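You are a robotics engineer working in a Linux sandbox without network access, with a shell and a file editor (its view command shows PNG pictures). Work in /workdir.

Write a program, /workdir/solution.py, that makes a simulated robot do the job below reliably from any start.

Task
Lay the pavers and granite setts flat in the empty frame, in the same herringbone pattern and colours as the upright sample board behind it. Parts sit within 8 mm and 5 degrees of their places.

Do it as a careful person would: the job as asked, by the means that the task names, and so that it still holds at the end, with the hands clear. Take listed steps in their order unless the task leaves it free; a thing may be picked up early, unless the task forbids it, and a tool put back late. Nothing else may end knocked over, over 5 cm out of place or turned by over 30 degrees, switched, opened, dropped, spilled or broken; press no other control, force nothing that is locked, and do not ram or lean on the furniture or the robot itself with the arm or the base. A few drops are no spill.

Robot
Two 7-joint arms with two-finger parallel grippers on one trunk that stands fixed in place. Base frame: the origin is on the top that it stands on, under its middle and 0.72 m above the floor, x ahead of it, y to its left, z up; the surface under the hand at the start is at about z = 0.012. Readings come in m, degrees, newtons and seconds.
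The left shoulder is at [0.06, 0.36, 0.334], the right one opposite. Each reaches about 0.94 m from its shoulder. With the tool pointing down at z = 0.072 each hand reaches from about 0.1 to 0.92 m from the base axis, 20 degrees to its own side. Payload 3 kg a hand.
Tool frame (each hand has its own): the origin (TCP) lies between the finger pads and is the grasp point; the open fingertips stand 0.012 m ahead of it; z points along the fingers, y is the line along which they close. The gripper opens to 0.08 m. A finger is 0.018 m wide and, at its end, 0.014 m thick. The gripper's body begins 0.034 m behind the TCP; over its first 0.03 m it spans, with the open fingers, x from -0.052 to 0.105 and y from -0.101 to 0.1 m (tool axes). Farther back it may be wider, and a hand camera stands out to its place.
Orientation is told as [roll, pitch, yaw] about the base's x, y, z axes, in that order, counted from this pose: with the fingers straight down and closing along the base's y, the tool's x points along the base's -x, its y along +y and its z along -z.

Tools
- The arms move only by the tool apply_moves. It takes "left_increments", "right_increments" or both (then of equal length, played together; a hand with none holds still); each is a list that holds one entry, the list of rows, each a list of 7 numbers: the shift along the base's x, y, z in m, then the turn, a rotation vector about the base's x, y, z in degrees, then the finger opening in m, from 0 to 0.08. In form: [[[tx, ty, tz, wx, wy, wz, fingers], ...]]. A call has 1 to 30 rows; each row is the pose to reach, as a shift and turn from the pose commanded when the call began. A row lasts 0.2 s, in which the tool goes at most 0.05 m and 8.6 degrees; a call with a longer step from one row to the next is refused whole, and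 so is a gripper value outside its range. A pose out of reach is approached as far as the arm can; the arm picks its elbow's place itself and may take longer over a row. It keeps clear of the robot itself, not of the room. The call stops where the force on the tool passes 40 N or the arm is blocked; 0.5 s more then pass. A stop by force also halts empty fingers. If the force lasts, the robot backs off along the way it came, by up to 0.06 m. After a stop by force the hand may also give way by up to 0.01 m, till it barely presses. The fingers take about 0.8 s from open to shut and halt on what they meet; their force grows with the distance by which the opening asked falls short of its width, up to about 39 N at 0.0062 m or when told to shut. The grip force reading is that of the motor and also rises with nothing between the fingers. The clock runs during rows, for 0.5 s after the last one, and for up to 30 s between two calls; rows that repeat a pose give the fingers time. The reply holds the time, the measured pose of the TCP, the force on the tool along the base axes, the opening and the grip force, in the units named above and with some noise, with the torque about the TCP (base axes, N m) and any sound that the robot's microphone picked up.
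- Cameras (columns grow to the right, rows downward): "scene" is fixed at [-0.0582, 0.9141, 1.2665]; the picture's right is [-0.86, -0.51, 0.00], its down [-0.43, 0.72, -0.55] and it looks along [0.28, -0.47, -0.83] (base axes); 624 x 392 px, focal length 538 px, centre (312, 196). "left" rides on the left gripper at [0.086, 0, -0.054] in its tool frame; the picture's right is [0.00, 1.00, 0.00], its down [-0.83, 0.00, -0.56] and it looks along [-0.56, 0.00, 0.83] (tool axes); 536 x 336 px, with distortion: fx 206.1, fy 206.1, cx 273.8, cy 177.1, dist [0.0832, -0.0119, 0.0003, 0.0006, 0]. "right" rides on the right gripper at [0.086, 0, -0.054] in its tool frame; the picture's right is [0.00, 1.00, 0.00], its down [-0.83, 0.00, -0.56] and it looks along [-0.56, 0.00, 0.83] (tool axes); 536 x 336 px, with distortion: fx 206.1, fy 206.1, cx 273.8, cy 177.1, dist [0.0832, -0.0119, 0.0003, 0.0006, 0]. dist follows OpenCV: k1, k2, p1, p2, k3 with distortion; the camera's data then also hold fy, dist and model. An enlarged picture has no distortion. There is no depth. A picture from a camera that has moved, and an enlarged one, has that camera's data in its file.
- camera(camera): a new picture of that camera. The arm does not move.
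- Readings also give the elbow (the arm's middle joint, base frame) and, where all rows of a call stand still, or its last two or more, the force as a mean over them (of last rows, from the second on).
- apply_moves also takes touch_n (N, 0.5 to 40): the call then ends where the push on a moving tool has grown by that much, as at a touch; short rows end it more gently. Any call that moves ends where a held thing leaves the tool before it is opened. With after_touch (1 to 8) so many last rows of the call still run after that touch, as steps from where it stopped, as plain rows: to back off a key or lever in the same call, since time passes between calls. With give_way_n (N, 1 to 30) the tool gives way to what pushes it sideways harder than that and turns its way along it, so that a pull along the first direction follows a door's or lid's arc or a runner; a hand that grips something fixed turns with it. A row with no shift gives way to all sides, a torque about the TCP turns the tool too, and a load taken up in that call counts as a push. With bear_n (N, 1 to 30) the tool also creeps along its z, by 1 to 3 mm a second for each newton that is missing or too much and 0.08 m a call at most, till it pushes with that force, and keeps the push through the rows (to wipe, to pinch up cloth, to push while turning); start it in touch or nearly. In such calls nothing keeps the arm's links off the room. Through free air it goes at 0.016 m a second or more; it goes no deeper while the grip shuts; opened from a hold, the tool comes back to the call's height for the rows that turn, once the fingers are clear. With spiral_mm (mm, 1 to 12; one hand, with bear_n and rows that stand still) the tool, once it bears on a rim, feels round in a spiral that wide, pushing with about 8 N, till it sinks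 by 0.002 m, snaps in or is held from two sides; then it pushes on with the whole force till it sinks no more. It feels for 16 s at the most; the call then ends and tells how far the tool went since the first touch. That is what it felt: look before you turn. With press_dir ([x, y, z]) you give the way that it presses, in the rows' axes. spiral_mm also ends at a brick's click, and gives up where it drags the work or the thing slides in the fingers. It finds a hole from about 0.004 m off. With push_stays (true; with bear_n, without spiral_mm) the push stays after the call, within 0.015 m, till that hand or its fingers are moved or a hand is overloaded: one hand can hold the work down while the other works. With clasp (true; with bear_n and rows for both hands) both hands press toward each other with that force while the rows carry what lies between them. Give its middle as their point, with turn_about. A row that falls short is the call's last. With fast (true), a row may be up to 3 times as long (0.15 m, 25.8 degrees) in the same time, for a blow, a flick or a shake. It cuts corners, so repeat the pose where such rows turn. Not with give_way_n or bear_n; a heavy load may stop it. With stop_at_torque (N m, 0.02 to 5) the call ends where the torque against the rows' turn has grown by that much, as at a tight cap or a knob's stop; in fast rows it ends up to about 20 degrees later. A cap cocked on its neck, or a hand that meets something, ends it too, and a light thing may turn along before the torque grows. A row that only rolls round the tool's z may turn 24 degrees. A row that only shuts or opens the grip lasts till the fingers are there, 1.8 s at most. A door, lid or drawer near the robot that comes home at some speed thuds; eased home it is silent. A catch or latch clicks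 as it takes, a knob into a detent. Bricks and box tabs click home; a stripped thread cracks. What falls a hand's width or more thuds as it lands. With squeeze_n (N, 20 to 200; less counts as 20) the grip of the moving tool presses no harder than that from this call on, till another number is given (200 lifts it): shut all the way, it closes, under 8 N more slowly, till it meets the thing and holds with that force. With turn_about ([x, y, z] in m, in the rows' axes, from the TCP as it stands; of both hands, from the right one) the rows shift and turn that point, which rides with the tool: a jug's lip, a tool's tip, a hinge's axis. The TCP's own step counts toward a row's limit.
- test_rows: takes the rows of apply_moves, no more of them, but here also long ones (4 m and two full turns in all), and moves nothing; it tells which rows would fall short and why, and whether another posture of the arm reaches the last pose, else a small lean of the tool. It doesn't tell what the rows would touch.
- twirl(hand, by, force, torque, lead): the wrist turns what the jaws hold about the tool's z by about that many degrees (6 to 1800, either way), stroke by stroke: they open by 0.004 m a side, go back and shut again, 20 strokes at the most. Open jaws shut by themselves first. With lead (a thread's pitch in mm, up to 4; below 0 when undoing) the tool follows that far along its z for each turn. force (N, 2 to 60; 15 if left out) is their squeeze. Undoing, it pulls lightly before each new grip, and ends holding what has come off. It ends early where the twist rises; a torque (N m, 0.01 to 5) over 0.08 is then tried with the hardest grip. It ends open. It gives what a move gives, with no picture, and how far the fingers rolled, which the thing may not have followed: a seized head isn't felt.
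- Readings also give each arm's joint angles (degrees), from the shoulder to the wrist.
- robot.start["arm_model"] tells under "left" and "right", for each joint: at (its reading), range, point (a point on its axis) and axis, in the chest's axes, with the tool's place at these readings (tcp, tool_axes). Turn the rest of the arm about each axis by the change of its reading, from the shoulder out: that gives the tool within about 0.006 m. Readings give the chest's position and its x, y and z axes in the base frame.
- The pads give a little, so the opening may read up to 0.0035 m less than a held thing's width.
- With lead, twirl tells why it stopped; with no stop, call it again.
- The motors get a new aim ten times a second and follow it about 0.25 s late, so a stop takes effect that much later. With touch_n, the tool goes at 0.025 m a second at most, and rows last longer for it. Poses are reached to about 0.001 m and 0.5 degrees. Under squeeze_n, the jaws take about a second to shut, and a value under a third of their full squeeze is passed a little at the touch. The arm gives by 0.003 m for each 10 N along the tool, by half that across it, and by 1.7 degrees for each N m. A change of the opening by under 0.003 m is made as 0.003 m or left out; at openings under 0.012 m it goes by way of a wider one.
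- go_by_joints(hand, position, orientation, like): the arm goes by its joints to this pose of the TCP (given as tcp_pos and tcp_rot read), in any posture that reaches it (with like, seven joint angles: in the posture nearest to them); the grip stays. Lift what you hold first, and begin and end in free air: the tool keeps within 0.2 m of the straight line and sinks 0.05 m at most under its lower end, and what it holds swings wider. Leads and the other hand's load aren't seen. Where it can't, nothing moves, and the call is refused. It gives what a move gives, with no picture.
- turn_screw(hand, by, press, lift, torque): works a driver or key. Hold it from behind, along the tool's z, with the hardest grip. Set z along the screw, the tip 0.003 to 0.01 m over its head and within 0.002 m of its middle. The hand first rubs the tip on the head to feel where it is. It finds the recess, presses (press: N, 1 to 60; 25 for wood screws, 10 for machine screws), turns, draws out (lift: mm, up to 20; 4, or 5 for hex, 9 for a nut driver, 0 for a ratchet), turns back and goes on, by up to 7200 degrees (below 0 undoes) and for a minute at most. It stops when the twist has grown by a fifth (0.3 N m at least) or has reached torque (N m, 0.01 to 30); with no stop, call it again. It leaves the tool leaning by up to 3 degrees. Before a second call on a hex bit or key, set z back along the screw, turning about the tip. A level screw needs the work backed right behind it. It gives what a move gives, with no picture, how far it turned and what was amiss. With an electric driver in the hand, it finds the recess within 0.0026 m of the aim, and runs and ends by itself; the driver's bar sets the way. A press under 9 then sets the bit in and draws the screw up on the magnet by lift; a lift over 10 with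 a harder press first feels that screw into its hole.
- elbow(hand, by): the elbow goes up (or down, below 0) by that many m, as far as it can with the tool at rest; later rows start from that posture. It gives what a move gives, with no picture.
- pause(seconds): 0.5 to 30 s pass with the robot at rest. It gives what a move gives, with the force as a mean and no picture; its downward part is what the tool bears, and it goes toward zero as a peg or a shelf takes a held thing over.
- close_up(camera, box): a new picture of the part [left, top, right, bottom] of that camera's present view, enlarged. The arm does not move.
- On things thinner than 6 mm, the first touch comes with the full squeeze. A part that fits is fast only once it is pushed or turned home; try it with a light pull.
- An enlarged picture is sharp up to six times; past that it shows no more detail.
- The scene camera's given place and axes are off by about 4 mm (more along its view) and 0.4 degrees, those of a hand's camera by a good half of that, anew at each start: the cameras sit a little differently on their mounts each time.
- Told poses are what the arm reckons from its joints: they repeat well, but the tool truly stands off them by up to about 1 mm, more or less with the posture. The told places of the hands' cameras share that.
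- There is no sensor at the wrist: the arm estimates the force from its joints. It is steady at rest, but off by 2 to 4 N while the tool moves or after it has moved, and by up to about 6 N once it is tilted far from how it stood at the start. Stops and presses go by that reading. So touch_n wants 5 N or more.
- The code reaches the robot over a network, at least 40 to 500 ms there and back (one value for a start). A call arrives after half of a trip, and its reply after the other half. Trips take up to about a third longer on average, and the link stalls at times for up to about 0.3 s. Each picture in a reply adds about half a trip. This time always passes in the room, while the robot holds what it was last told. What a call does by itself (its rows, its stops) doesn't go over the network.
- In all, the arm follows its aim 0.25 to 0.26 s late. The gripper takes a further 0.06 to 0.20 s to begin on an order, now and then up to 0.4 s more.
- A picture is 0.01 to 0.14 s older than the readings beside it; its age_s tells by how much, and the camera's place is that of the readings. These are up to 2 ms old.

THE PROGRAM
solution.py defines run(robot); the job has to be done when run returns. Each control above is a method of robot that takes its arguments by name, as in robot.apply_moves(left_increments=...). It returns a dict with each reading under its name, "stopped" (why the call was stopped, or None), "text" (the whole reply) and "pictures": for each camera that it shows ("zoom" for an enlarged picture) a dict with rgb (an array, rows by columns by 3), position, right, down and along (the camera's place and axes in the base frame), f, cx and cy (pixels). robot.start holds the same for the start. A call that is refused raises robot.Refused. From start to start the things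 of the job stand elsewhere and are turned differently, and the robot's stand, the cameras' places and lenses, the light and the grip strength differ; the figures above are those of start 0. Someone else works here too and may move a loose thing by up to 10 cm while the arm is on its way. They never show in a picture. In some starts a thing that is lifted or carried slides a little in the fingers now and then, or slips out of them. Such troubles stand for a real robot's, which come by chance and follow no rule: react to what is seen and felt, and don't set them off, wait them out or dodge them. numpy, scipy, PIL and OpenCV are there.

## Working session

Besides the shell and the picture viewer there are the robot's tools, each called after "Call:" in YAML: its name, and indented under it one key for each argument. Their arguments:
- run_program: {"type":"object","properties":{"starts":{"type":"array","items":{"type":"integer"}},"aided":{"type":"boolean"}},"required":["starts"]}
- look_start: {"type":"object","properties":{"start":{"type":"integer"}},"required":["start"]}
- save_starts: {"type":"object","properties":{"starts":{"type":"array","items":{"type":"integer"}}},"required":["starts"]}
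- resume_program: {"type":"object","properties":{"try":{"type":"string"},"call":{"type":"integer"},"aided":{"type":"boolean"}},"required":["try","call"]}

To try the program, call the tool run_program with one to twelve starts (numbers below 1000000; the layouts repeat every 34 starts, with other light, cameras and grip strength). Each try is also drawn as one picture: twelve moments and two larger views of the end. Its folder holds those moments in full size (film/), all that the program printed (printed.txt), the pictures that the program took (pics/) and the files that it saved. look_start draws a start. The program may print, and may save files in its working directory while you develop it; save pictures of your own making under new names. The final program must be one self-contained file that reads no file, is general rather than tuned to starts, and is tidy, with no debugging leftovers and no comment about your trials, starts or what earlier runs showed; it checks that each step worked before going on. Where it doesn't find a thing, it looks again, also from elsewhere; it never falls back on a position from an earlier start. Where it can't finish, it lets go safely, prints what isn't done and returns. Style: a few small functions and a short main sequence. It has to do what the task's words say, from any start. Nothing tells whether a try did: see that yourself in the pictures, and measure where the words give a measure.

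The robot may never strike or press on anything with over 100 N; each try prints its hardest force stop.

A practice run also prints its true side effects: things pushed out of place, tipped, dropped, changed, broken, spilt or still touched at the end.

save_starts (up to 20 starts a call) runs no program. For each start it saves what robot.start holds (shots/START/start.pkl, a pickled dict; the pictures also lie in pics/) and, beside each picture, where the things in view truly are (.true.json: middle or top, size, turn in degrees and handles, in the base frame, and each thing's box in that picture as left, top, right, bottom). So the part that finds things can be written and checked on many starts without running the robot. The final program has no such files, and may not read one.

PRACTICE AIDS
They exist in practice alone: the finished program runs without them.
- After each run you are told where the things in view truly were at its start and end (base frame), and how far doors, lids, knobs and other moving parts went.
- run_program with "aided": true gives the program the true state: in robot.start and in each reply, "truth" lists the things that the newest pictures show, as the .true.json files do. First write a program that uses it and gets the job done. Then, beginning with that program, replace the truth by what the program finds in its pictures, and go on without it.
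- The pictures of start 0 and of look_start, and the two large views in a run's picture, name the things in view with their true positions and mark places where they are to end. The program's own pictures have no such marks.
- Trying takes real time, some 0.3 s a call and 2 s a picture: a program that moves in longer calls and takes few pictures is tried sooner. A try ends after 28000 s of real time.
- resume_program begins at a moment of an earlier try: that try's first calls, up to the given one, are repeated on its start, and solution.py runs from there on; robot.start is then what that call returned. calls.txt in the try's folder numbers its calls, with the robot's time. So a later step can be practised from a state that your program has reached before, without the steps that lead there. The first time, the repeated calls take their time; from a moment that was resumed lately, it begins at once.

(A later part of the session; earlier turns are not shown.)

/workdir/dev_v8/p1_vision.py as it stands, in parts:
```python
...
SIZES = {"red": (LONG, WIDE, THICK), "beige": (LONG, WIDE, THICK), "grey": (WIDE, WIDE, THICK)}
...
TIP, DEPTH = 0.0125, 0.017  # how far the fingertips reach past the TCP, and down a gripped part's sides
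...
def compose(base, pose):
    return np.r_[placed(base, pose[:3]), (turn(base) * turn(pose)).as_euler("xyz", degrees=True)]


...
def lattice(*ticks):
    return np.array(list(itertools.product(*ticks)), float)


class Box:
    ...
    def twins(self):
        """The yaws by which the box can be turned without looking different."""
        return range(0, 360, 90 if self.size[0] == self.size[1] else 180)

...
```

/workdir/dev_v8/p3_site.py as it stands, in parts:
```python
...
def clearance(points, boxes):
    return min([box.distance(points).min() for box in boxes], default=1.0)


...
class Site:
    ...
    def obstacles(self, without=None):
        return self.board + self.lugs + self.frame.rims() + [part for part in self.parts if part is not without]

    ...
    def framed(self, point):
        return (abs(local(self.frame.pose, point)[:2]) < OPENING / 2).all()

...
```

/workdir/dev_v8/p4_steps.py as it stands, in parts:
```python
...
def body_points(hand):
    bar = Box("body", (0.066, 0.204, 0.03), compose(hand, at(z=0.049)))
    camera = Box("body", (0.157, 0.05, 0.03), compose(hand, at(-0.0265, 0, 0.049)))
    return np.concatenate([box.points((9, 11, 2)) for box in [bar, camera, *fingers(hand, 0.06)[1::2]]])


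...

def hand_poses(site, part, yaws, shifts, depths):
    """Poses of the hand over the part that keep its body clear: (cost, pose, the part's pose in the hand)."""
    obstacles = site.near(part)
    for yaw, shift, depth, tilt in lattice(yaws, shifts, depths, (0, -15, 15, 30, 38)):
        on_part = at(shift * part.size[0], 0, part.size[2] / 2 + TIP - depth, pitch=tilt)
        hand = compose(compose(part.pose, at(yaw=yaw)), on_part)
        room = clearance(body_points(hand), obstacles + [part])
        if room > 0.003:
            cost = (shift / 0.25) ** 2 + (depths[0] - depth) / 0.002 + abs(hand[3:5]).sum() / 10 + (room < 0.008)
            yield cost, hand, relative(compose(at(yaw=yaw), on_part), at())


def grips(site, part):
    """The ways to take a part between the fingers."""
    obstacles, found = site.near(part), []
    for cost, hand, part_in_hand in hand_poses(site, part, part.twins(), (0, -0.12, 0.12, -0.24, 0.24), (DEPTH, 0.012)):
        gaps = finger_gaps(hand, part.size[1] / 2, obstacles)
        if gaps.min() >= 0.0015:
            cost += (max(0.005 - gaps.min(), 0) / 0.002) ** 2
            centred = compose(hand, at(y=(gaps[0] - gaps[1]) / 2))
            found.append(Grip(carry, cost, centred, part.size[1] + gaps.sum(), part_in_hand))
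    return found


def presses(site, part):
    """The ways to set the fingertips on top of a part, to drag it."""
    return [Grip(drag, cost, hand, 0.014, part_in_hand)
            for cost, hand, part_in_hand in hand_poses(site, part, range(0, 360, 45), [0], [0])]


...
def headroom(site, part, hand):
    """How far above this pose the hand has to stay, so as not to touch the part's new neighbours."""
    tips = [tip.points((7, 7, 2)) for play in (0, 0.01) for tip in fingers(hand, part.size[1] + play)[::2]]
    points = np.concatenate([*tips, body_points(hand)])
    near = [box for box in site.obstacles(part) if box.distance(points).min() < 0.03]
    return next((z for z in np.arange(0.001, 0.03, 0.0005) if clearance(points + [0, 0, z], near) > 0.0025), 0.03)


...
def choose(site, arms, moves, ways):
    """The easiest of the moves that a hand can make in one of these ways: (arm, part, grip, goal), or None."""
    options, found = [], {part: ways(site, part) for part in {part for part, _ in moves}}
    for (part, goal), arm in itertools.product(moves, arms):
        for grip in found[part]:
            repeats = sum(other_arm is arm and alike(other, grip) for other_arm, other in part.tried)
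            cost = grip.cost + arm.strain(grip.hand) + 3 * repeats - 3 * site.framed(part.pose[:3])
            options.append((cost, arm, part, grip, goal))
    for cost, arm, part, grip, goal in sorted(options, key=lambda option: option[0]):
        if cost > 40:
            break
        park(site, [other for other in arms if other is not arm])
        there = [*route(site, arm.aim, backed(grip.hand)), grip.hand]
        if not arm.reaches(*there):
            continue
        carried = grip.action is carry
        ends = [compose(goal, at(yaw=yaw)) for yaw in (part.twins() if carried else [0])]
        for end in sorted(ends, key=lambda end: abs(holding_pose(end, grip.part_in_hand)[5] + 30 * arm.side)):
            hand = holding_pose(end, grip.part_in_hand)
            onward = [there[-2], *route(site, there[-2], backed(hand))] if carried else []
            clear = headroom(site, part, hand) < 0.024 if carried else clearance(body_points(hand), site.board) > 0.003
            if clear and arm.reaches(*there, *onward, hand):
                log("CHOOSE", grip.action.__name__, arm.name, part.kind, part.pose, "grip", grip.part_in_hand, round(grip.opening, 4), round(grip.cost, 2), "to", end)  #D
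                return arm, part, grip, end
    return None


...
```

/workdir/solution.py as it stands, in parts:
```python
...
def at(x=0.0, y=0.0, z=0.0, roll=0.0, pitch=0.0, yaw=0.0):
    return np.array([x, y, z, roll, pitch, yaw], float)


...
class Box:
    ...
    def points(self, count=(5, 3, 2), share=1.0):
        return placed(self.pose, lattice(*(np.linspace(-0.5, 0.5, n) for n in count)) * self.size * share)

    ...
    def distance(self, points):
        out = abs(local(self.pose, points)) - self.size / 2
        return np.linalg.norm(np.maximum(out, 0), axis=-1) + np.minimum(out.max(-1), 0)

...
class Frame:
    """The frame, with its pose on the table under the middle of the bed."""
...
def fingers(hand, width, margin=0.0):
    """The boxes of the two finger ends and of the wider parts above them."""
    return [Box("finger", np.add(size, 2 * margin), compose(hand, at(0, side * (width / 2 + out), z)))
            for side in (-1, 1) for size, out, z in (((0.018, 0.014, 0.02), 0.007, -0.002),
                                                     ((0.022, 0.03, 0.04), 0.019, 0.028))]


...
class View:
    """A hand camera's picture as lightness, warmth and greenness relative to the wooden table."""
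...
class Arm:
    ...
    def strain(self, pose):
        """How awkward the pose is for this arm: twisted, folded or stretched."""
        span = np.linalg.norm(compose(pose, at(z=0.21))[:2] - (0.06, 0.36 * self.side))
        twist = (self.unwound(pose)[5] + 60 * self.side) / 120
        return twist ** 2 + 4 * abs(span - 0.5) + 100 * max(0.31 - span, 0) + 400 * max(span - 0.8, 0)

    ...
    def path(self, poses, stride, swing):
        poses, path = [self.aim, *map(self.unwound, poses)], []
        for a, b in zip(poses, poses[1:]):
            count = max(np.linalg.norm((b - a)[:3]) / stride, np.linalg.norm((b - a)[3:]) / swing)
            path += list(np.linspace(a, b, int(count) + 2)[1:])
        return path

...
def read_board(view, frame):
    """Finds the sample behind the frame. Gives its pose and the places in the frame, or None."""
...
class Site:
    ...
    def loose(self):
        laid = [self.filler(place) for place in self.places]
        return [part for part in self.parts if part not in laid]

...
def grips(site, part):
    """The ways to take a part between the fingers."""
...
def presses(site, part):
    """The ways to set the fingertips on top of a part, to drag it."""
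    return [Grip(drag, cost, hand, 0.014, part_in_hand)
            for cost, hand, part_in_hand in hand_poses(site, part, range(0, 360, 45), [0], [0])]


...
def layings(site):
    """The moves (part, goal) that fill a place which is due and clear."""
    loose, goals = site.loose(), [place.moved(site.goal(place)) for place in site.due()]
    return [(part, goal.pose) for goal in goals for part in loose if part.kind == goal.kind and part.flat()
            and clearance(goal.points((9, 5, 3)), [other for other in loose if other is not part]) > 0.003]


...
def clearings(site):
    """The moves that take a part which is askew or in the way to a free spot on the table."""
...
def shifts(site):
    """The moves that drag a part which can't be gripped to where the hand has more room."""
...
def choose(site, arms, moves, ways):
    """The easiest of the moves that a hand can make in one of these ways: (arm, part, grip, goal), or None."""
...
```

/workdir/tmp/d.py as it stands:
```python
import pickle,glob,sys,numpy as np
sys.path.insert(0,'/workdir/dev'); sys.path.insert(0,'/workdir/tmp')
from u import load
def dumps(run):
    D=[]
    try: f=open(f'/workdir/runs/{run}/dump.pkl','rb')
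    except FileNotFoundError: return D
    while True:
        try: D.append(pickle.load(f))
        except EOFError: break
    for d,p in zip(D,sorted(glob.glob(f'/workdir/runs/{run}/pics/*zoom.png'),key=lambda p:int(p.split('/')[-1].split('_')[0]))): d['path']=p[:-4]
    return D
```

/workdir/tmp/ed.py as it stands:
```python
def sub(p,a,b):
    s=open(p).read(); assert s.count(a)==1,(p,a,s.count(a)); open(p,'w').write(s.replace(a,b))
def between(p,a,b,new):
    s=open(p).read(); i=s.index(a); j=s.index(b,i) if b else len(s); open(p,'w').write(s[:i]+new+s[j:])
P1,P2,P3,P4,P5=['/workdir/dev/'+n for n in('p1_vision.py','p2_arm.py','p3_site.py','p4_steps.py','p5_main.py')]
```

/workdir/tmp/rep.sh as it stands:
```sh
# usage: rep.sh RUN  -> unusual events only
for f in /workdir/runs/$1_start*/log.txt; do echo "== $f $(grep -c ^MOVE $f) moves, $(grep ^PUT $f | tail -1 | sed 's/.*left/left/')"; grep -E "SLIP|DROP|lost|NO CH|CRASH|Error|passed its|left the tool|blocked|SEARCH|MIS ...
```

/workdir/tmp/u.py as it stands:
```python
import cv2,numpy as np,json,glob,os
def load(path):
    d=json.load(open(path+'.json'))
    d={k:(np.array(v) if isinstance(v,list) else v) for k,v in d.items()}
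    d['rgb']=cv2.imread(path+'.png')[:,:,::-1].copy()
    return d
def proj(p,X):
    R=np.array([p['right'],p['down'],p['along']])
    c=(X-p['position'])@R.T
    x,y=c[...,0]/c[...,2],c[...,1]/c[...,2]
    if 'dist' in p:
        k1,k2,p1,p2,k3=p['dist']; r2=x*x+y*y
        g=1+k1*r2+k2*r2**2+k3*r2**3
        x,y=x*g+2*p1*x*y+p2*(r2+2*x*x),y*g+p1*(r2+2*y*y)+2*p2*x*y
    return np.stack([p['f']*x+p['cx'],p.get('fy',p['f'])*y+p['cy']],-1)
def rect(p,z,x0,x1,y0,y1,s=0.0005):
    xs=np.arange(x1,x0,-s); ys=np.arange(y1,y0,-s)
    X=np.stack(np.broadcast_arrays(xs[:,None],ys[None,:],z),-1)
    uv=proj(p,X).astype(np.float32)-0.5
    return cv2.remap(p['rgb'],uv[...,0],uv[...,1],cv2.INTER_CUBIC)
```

```bash
cd /workdir && grep -E "NO CH|SURVEY|0\.65[0-9]* 0\.28|^board" runs/028_start26/log.txt | cut -c1-400 | head -30; bash tmp/rep.sh 028 170 60;  grep -E "^CHOOSE|^PUT" runs/028_start27/log.txt | cut -c1-200 | awk '/^CHOOSE/{c=$0} /^PUT/{ if (prev!="" && $NF>=prev) {print c; print $0}; prev=$NF}'
```

```text
board [0.256 -0 0.137 -0 -55 0] [0.9592 0.9796 0.9796 0.9796 0.9796 0.9796] [0 0 0]
SURVEY [('red', 0), ('beige', 0), ('grey', 0)]
SURVEY [('red', 0), ('beige', 0), ('grey', 5)]
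SURVEY [('red', 3), ('beige', 3), ('grey', 5)]
SURVEY [('red', 3), ('beige', 3), ('grey', 5)]
SURVEY [('red', 3), ('beige', 3), ('grey', 5)]
SURVEY [('red', 4), ('beige', 3), ('grey', 6)]
SURVEY [('red', 5), ('beige', 4), ('grey', 6)]
  new beige [0.6507 0.2844 0.015 0 0 5.573] 0.61 TRUE [-0.3  1.4  0.   0.6] t0
SURVEY [('red', 6), ('beige', 5), ('grey', 6)]
NO CHOICE [('red', [0.398, -0.431, 0.015, 0.0, 0.0, -18.181]), ('red', [0.422, -0.193, 0.015, 0.0, 0.0, 0.882]), ('grey', [0.258, 0.091, 0.015, 0.0, 0.0, -3.463]), ('beige', [0.651, 0.284, 0.015, 0.0, 0.0, 5.573]), ('grey', [0.143, 0.219, 0.015, 0.0, 0.0, 14.183]), ('grey', [0.253, 0.002, 0.015, 0.0, 0.0, -15.806])] ['beige']
SURVEY [('red', 6), ('beige', 5), ('grey', 6)]
SURVEY [('red', 6), ('beige', 5), ('grey', 6)]
SURVEY [('red', 6), ('beige', 5), ('grey', 6)]
SURVEY [('red', 6), ('beige', 5), ('grey', 6)]
SURVEY [('red', 6), ('beige', 5), ('grey', 6)]
SURVEY [('red', 6), ('beige', 5), ('grey', 6)]
SURVEY [('red', 6), ('beige', 5), ('grey', 6)]
  kept beige [0.6507 0.2845 0.015 0 0 5.516] 0.71 TRUE [-0.3  1.5  0.   0.5] t0
SURVEY [('red', 6), ('beige', 5), ('grey', 6)]
NO CHOICE [('red', [0.398, -0.431, 0.015, 0.0, 0.0, -18.243]), ('red', [0.423, -0.193, 0.015, 0.0, 0.0, 0.633]), ('grey', [0.254, 0.002, 0.015, 0.0, 0.0, -16.056]), ('grey', [0.258, 0.091, 0.015, 0.0, 0.0, -3.694]), ('grey', [0.143, 0.219, 0.015, 0.0, 0.0, 14.487]), ('beige', [0.651, 0.285, 0.015, 0.0, 0.0, 5.516])] ['beige']
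SURVEY [('red', 6), ('beige', 5), ('grey', 6)]
SURVEY [('red', 6), ('beige', 5), ('grey', 6)]
SURVEY [('red', 6), ('beige', 5), ('grey', 6)]
SURVEY [('red', 6), ('beige', 5), ('grey', 6)]
SURVEY [('red', 6), ('beige', 5), ('grey', 6)]
SURVEY [('red', 6), ('beige', 5), ('grey', 6)]
SURVEY [('red', 6), ('beige', 5), ('grey', 6)]
  kept beige [0.6506 0.2842 0.015 0 0 5.433] 0.73 TRUE [-0.4  1.2  0.   0.4] t0
SURVEY [('red', 6), ('beige', 5), ('grey', 6)]
== /workdir/runs/028_start26/log.txt 11 moves, left 6
NO CHOICE [('red', [0.398, -0.431, 0.015, 0.0, 0.0, -18.181]), ('red', [0.422, -0.193, 0.015, 0.0, 0.0, 0.882]), ('grey', [0.258, 0.091, 0.015, 0.0, 0.0, -3.463]), ('beig
NO CHOICE [('red', [0.398, -0.431, 0.015, 0.0, 0.0, -18.243]), ('red', [0.423, -0.193, 0.015, 0.0, 0.0, 0.633]), ('grey', [0.254, 0.002, 0.015, 0.0, 0.0, -16.056]), ('gre
NO CHOICE [('red', [0.398, -0.431, 0.015, 0.0, 0.0, -18.623]), ('red', [0.422, -0.192, 0.015, 0.0, 0.0, 1.012]), ('grey', [0.254, 0.002, 0.015, 0.0, 0.0, -15.619]), ('gre
NO CHOICE [('red', [0.42, -0.194, 0.015, 0.0, 0.0, 0.996]), ('red', [0.399, -0.431, 0.015, 0.0, 0.0, -17.946]), ('grey', [0.253, 0.002, 0.015, 0.0, 0.0, -15.456]), ('grey
== /workdir/runs/028_start27/log.txt 21 moves, left 0
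MOVE nudges
MOVE nudges
  lost beige [0.5081 -0.2851 0.015 0 0 2.537] 0.27 
MISSING [] []
  right to [0.4014 -0.0535 0.0915 0 0 -0.0746] 0 w 0.0242 [-0.5, -0.5, -0.4] STOP 5  the held thing left the tool; the commanded pose is now the 681.8
SLIPPED [0.3068 0.2254 0.0908 -0.2 0.3 0.3] 0.0242
  SEARCH grey 0.03 [0.2878 0.1718 0.0544 19.29 -3.604 13.41] 0.31 
  SEARCH grey 0.05 [0.2854 0.1812 0.0542 20.01 17.37 -56.3] 0.31 
MISSING ['grey'] [('granite sett', [0.163, 0.273, 0.015], -180.0, 180)]
CHOOSE carry left grey [0.1878 -0.0458 0.015 0 0 12.87] grip [0 0 -0.0105 0 0 90] 0.064 0.0 to [0.4519 0.152 0.027 0 0 89.93]
PUT grey [-1.405 0.9332 0 0 0 4.605] True left 14
CHOOSE shove left grey [0.451 0.1506 0.027 0 0 94.53] grip [-0.034 0 -0.0175 0 0 -180] 0.014 -5.47 to [0.4519 0.152 0.027 0 0 89.93]
PUT grey [-0.3998 1.196 0 0 0 3.56] True left 14
CHOOSE carry right beige [0.5128 -0.2918 0.015 0 0 0.6669] grip [0 0 -0.0105 0 0 0] 0.064 0.0 to [0.376 0.0493 0.027 0 0 -0.0746]
PUT beige [132.6 -334.2 -12 0 0 2.612] False left 7
CHOOSE carry right grey [0.202 0.2248 0.015 0 0 0.6142] grip [0 0 -0.0105 0 0 0] 0.064 0.0 to [0.4014 -0.0535 0.027 0 0 -0.0746]
PUT grey [-199.6 279.7 -11.9 -0.1 0.1 0.0746] False left 4
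```

```bash
cd /workdir && cat > tmp/off.py <<'E'
import sys
sys.path.insert(0,'/workdir'); sys.path.insert(0,'/workdir/tmp')
from d import *
import solution as S
from solution import *
S.log=lambda *a:None
def view(d): return View(load(d['path']),d['mount'],d['bias'],fingers(d['pose'],d['width'],0.004))
class FakeArm(Arm):
    def __init__(self,name):
        self.name,self.side=name,1 if name=='left' else -1
        self.home=at(0.36,0.6*self.side,0.35); self.aim=self.pose=self.home
    def reaches(self,*p): return True
def site_of(run,i=-1):
    D=dumps(run); fr=Frame(D[-1]['frame'])
    board,places=read_board(view(next(d for d in D if d['by']=='set_up')),fr)
    s=Site(fr,board,places); s.parts=[Box(*p) for p in D[i]['parts']]
    return s,D
ARMS=[FakeArm('right'),FakeArm('left')]
E
cat > tmp/o1.py <<'E'
from off import *
s,D=site_of('028_start26')
p=[q for q in s.loose() if q.kind=='beige'][0]
print(p.pose,[ (b.size,b.pose) for b in s.board], [b.distance(p.points((15,8,3))).min() for b in s.board])
print('grips',len(grips(s,p)))
for g in presses(s,p): print('press',g.cost,g.hand,[round(a.strain(g.hand),1) for a in ARMS])
print('shifts',[(q.kind,g) for q,g in shifts(s)])
print('lay',layings(s),'clear',clearings(s))
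print(choose(s,ARMS,shifts(s),presses))
E
cd tmp && python3 o1.py
```

```text
[0.6506 0.2841 0.015  0.     0.     5.3505] [(array([0.29 , 0.396, 0.05 ]), array([  0.7224,   0.0506,   0.153 ,  -0.    , -55.    ,  -0.0025])), (array([0.2 , 0.4 , 0.05]), array([ 0.7057,  0.0506,  0.025 ,  0.    ,  0.    , -0.0025]))] [np.float64(0.009884384383080563), np.float64(0.004485884783485328)]
grips 0
shifts [('beige', array([0.5906, 0.3441, 0.015 , 0.    , 0.    , 5.3505]))]
lay [(<solution.Box object at 0x7ff59bc27690>, array([ 0.4753, -0.0517,  0.027 ,  0.    ,  0.    , -0.0025]))] clear []
None
```

```bash
cd /workdir && cat > tmp/e1.py <<'E'
from ed import *
sub(P4,'''    return np.concatenate([box.points((9, 11, 2)) for box in [bar, camera, *fingers(hand, 0.06)[1::2]]])
''','''    wrist = Box("body", (0.1, 0.1, 0.16), compose(hand, at(z=0.165))).points((4, 4, 9))
    return np.concatenate([wrist, *(box.points((9, 11, 2)) for box in [bar, camera, *fingers(hand, 0.06)[1::2]])])
''')
sub(P4,'''def hand_poses(site, part, yaws, shifts, depths):''','''def hand_poses(site, part, yaws, depths):''')
sub(P4,'''    for yaw, shift, depth, tilt in lattice(yaws, shifts, depths, (0, -15, 15, 30, 38)):
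        on_part = at(shift * part.size[0], 0, part.size[2] / 2 + TIP - depth, pitch=tilt)
''','''    for yaw, shift, depth, tilt in lattice(yaws, (0, -0.12, 0.12, -0.24, 0.24), depths, (0, -15, 15, -27, 30, 38)):
        on_part = at(shift * part.size[1 if yaw % 180 else 0], 0, part.size[2] / 2 + TIP - depth, pitch=tilt)
''')
sub(P4,'''part.twins(), (0, -0.12, 0.12, -0.24, 0.24), (DEPTH, 0.012)):''','''part.twins(), (DEPTH, 0.012)):''')
sub(P4,'''range(0, 360, 45), [0], [0])]''','''range(0, 360, 45), [0])]''')
E
cd tmp && python3 e1.py && cd .. && python3 dev/build.py && cd tmp && time python3 o1.py; nproc
```

```text
985 lines
[0.6506 0.2841 0.015  0.     0.     5.3505] [(array([0.29 , 0.396, 0.05 ]), array([  0.7224,   0.0506,   0.153 ,  -0.    , -55.    ,  -0.0025])), (array([0.2 , 0.4 , 0.05]), array([ 0.7057,  0.0506,  0.025 ,  0.    ,  0.    , -0.0025]))] [np.float64(0.009884384383080563), np.float64(0.004485884783485328)]
grips 0
press 3.7000000000000006 [  0.6506   0.2841   0.0425   0.     -27.     -84.6495] [np.float64(59.4), np.float64(0.4)]
press 2.9304000000000006 [  0.65     0.2901   0.0425   0.     -27.     -84.6495] [np.float64(61.2), np.float64(0.4)]
press 3.4215999999999998 [  0.6495   0.296    0.0425   0.     -15.     -84.6495] [np.float64(51.0), np.float64(0.4)]
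press 3.621600000000001 [  0.6495   0.296    0.0425   0.     -27.     -84.6495] [np.float64(62.9), np.float64(0.4)]
shifts [('beige', array([0.5906, 0.3441, 0.015 , 0.    , 0.    , 5.3505]))]
lay [(<solution.Box object at 0x7f1cc32a3770>, array([ 0.4753, -0.0517,  0.027 ,  0.    ,  0.    , -0.0025]))] clear []
(<off.FakeArm object at 0x7f1cd03cc410>, <solution.Box object at 0x7f1cc32a3770>, Grip(action=<function drag at 0x7f1cc2e74e00>, cost=np.float64(2.9304000000000006), hand=array([  0.65  ,   0.2901,   0.0425,   0.    , -27.    , -84.6495]), opening=0.014, part_in_hand=array([-0.0071, -0.    , -0.0272, 27.    ,  0.    , 90.    ])), array([0.5906, 0.3441, 0.015 , 0.    , 0.    , 5.3505]))
2
real	0m1.998s
user	0m2.157s
sys	0m0.040s
```

```bash
cd /workdir && cat > tmp/e2.py <<'E'
from ed import *
sub(P4,'''            clear = headroom(site, part, hand) < 0.024 if carried else clearance(body_points(hand), site.board) > 0.003
            if clear and arm.reaches''','''            room = 0.027 - headroom(site, part, hand) if carried else clearance(body_points(hand), site.obstacles(part))
            if room > 0.003 and arm.reaches''')
E
cd tmp && python3 e2.py && cd .. && python3 dev/build.py && cat > tmp/cov.py <<'E'
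from off import *
import time
s,D=site_of('028_start26')
rng=np.random.default_rng(int(sys.argv[1])); zone=sys.argv[2]
fx,fy=s.frame.pose[:2]
res=[]
t0=time.time()
while len(res)<int(sys.argv[3]):
    kind=rng.choice(['beige','grey'])
    side=rng.choice([-1,1])
    if zone=='side': x,y=rng.uniform(0.56,0.76),fy+side*rng.uniform(0.2,0.3)
    elif zone=='front': x,y=rng.uniform(0.55,0.6),fy+rng.uniform(-0.22,0.22)
    elif zone=='rim': x,y=rng.uniform(0.25,0.56),fy+rng.uniform(-0.27,0.27)
    yaw=rng.choice([rng.uniform(0,180),rng.normal(0,8),rng.normal(90,8)])
    p=Box(kind,SIZES[kind],at(x,y,0.015,yaw=yaw))
    s.parts=[]
    gap=clearance(p.points((21,11,3)),s.obstacles())
    if gap<0.001 or gap>0.03 or s.framed(p.pose[:3]): continue
    s.parts=[p]
    pl=[q for q in s.places if q.kind==kind][0]
    s.due=lambda:[pl]
    hist=[]
    for step in range(4):
        c=choose(s,ARMS,layings(s),grips)
        if c: hist.append('grip'); break
        c=choose(s,ARMS,shifts(s),presses)
        if not c: hist.append('NONE(%d presses,%d shifts)'%(len(presses(s,p)),len(shifts(s)))); break
        hist.append('drag'); p.pose=c[3]
    res.append(tuple(hist))
    if hist[-1]!='grip': print(kind,round(x,3),round(y-fy,3),round(yaw),round(gap,3),hist,flush=True)
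print(Counter(res),time.time()-t0)
E
cd tmp; export OMP_NUM_THREADS=1 OPENBLAS_NUM_THREADS=1; (timeout 500 python3 cov.py 0 side 120 > c_side.txt &  (timeout 250 python3 cov.py 0 front 50 > c_front.txt; timeout 250 python3 cov.py 0 rim 60 > c_rim.txt); wait); tail -n 40 c_side.txt c_front.txt c_rim.txt
```

```text
985 lines
==> c_side.txt <==
Counter({('grip',): 101, ('drag', 'grip'): 12, ('drag', 'drag', 'grip'): 4, ('drag', 'drag', 'drag', 'grip'): 3}) 55.17009520530701

==> c_front.txt <==
beige 0.574 -0.011 96 0.001 ['NONE(25 presses,0 shifts)']
beige 0.571 -0.045 90 0.003 ['NONE(27 presses,0 shifts)']
beige 0.572 0.081 87 0.001 ['NONE(25 presses,0 shifts)']
Counter({('grip',): 42, ('drag', 'grip'): 5, ('NONE(25 presses,0 shifts)',): 2, ('NONE(27 presses,0 shifts)',): 1}) 23.62580966949463

==> c_rim.txt <==
Counter({('grip',): 59, ('drag', 'grip'): 1}) 31.283912658691406
```

Call:
run_program:
  starts: [26,60,94,59]
  aided: true

```text
start 26: the program ran to its end; ended at 807 s after 530 calls; force stops 1, the hardest at 40 N; side effects: none; picture: runs/029_start26/film.png
truly, at the start (base frame, m): granite sett middle [0.258, 0.09, 0.015], turned -94.0 degrees; beige paver middle [0.58, -0.406, 0.015], turned 11.0 degrees; beige paver middle [0.571, -0.212, 0.015], turned 23.0 degrees; granite sett middle [0.254, 0.001, 0.015], turned -106.0 degrees; red paver middle [0.381, 0.434, 0.015], turned 11.0 degrees; red paver middle [0.504, 0.518, 0.015], turned 101.0 degrees; red paver middle [0.394, 0.322, 0.015], turned 5.0 degrees; red paver middle [0.422, -0.194, 0.015], turned 1.0 degrees; granite sett middle [0.18, 0.139, 0.015], turned -70.0 degrees; beige paver middle [0.294, 0.54, 0.015], turned -176.0 degrees; beige paver middle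 [0.651, 0.283, 0.015], turned 5.0 degrees; beige paver middle [0.577, -0.316, 0.015], turned -4.0 degrees; granite sett middle [0.177, 0.027, 0.015], turned -175.0 degrees; granite sett middle [0.143, 0.219, 0.015], turned 14.0 degrees; red paver middle [0.399, -0.432, 0.015], turned 162.0 degrees; red paver middle [0.413, -0.319, 0.015], turned -10.0 degrees
truly, at the end (base frame, m): granite sett middle [0.503, -0.103, 0.027], turned -90.0 degrees; beige paver middle [0.478, 0.154, 0.027], turned 0.0 degrees; beige paver middle [0.428, 0.207, 0.027], turned 0.0 degrees; granite sett middle [0.452, -0.105, 0.027], turned -90.0 degrees; red paver middle [0.349, 0.18, 0.027], turned -91.0 degrees; red paver middle [0.504, 0.026, 0.027], turned 90.0 degrees; red paver middle [0.402, 0.129, 0.027], turned -90.0 degrees; red paver middle [0.349, -0.026, 0.027], turned 90.0 degrees; granite sett middle [0.504, 0.206, 0.027], turned -90.0 degrees; beige paver middle [0.427, 0.0, 0.027], turned -179.0 degrees; beige paver middle [0.477, -0.052, 0.027], turned 0.0 degrees; beige paver middle [0.374, 0.051, 0.027], turned 0.0 degrees; granite sett middle [0.349, 0.102, 0.027], turned -180.0 degrees; granite sett middle [0.35, -0.106, 0.027], turned -89.0 degrees; red paver middle [0.4, -0.078, 0.027], turned -90.0 degrees; red paver middle [0.452, 0.076, 0.027], turned 90.0 degrees
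All parts are laid.

start 60: the program ran to its end; ended at 787 s after 526 calls; force stops 0; side effects: none; picture: runs/029_start60/film.png
truly, at the start (base frame, m): granite sett middle [0.258, 0.09, 0.015], turned -94.0 degrees; beige paver middle [0.58, -0.407, 0.015], turned 11.0 degrees; beige paver middle [0.571, -0.212, 0.015], turned 23.0 degrees; granite sett middle [0.254, 0.001, 0.015], turned -106.0 degrees; red paver middle [0.381, 0.434, 0.015], turned 11.0 degrees; red paver middle [0.504, 0.518, 0.015], turned 101.0 degrees; red paver middle [0.394, 0.322, 0.015], turned 5.0 degrees; red paver middle [0.422, -0.194, 0.015], turned 1.0 degrees; granite sett middle [0.18, 0.139, 0.015], turned -70.0 degrees; beige paver middle [0.294, 0.54, 0.015], turned -176.0 degrees; beige paver middle [0.651, 0.283, 0.015], turned 5.0 degrees; beige paver middle [0.577, -0.316, 0.015], turned -4.0 degrees; granite sett middle [0.177, 0.027, 0.015], turned -176.0 degrees; granite sett middle [0.143, 0.219, 0.015], turned 14.0 degrees; red paver middle [0.399, -0.432, 0.015], turned 162.0 degrees; red paver middle [0.413, -0.319, 0.015], turned -10.0 degrees
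truly, at the end (base frame, m): granite sett middle [0.502, -0.104, 0.027], turned -88.0 degrees; beige paver middle [0.478, 0.154, 0.027], turned 0.0 degrees; beige paver middle [0.427, 0.205, 0.027], turned 0.0 degrees; granite sett middle [0.451, -0.104, 0.027], turned -91.0 degrees; red paver middle [0.401, 0.128, 0.027], turned -91.0 degrees; red paver middle [0.503, 0.024, 0.027], turned 90.0 degrees; red paver middle [0.401, -0.077, 0.027], turned -91.0 degrees; red paver middle [0.348, -0.027, 0.027], turned -90.0 degrees; granite sett middle [0.504, 0.205, 0.027], turned -180.0 degrees; beige paver middle [0.427, 0.0, 0.027], turned 179.0 degrees; beige paver middle [0.478, -0.052, 0.027], turned -1.0 degrees; beige paver middle [0.376, 0.051, 0.027], turned 0.0 degrees; granite sett middle [0.348, 0.102, 0.027], turned -180.0 degrees; granite sett middle [0.35, -0.104, 0.027], turned -91.0 degrees; red paver middle [0.349, 0.18, 0.027], turned -91.0 degrees; red paver middle [0.453, 0.077, 0.027], turned 90.0 degrees
All parts are laid.

start 94: the program ran to its end; ended at 861 s after 494 calls; force stops 1, the hardest at 40 N; side effects: none; picture: runs/029_start94/film.png
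truly, at the start (base frame, m): granite sett middle [0.258, 0.09, 0.015], turned -94.0 degrees; beige paver middle [0.58, -0.406, 0.015], turned 11.0 degrees; beige paver middle [0.571, -0.212, 0.015], turned 23.0 degrees; granite sett middle [0.254, 0.001, 0.015], turned -106.0 degrees; red paver middle [0.381, 0.434, 0.015], turned 11.0 degrees; red paver middle [0.504, 0.518, 0.015], turned 101.0 degrees; red paver middle [0.394, 0.322, 0.015], turned 5.0 degrees; red paver middle [0.422, -0.194, 0.015], turned 1.0 degrees; granite sett middle [0.18, 0.139, 0.015], turned -70.0 degrees; beige paver middle [0.294, 0.54, 0.015], turned -176.0 degrees; beige paver middle [0.651, 0.283, 0.015], turned 5.0 degrees; beige paver middle [0.577, -0.316, 0.015], turned -4.0 degrees; granite sett middle [0.177, 0.027, 0.015], turned -175.0 degrees; granite sett middle [0.143, 0.219, 0.015], turned 14.0 degrees; red paver middle [0.399, -0.432, 0.015], turned 162.0 degrees; red paver middle [0.413, -0.319, 0.015], turned -10.0 degrees
truly, at the end (base frame, m): granite sett middle [0.503, -0.103, 0.027], turned -90.0 degrees; beige paver middle [0.477, 0.154, 0.027], turned 1.0 degrees; beige paver middle [0.426, 0.205, 0.027], turned 0.0 degrees; granite sett middle [0.45, -0.105, 0.027], turned -90.0 degrees; red paver middle [0.4, -0.077, 0.027], turned -90.0 degrees; red paver middle [0.503, 0.026, 0.027], turned 90.0 degrees; red paver middle [0.4, 0.127, 0.027], turned -90.0 degrees; red paver middle [0.349, -0.027, 0.027], turned 90.0 degrees; granite sett middle [0.503, 0.206, 0.027], turned 180.0 degrees; beige paver middle [0.426, 0.0, 0.027], turned -180.0 degrees; beige paver middle [0.476, -0.051, 0.027], turned 0.0 degrees; beige paver middle [0.373, 0.05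, 0.027], turned 0.0 degrees; granite sett middle [0.347, 0.101, 0.027], turned 180.0 degrees; granite sett middle [0.347, -0.105, 0.027], turned -91.0 degrees; red paver middle [0.348, 0.178, 0.027], turned -90.0 degrees; red paver middle [0.451, 0.077, 0.027], turned 90.0 degrees
All parts are laid.

start 59: the program ran to its end; ended at 749 s after 424 calls; force stops 0; side effects: none; picture: runs/029_start59/film.png
truly, at the start (base frame, m): granite sett middle [0.262, 0.084, 0.015], turned -167.0 degrees; beige paver middle [0.569, -0.426, 0.015], turned 1.0 degrees; beige paver middle [0.563, -0.188, 0.015], turned 1.0 degrees; granite sett middle [0.249, 0.007, 0.015], turned -95.0 degrees; red paver middle [0.382, 0.413, 0.015], turned 0.0 degrees; red paver middle [0.585, 0.488, 0.015], turned 17.0 degrees; red paver middle [0.402, 0.305, 0.015], turned 14.0 degrees; red paver middle [0.399, -0.223, 0.015], turned -3.0 degrees; granite sett middle [0.217, 0.177, 0.015], turned -106.0 degrees; beige paver middle [0.66, 0.314, 0.015], turned -99.0 degrees; beige paver middle [0.603, -0.304, 0.015], turned -12.0 degrees; granite sett middle [0.244, -0.067, 0.015], turned -80.0 degrees; granite sett middle [0.251, 0.3, 0.015], turned 84.0 degrees; red paver middle [0.374, -0.378, 0.015], turned 1.0 degrees; red paver middle [0.415, -0.305, 0.015], turned -2.0 degrees; granite sett middle [0.199, -0.143, 0.015], turned 78.0 degrees
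truly, at the end (base frame, m): granite sett middle [0.503, -0.103, 0.027], turned -179.0 degrees; beige paver middle [0.426, 0.206, 0.027], turned 0.0 degrees; beige paver middle [0.478, 0.155, 0.027], turned 0.0 degrees; granite sett middle [0.451, -0.103, 0.027], turned -90.0 degrees; red paver middle [0.451, 0.077, 0.027], turned -90.0 degrees; red paver middle [0.503, 0.026, 0.027], turned -90.0 degrees; red paver middle [0.347, 0.18, 0.027], turned -90.0 degrees; red paver middle [0.401, 0.129, 0.027], turned 90.0 degrees; granite sett middle [0.504, 0.103, 0.027], turned 179.0 degrees; beige paver middle [0.477, -0.052, 0.027], turned 0.0 degrees; beige paver middle [0.374, 0.052, 0.027], turned 1.0 degrees; beige paver middle [0.426, -0.001, 0.027], turned 0.0 degrees; granite sett middle [0.35, 0.102, 0.027], turned 0.0 degrees; granite sett middle [0.349, -0.103, 0.027], turned -90.0 degrees; red paver middle [0.4, -0.077, 0.027], turned 90.0 degrees; red paver middle [0.349, -0.026, 0.027], turned 90.0 degrees
All parts are laid.
```

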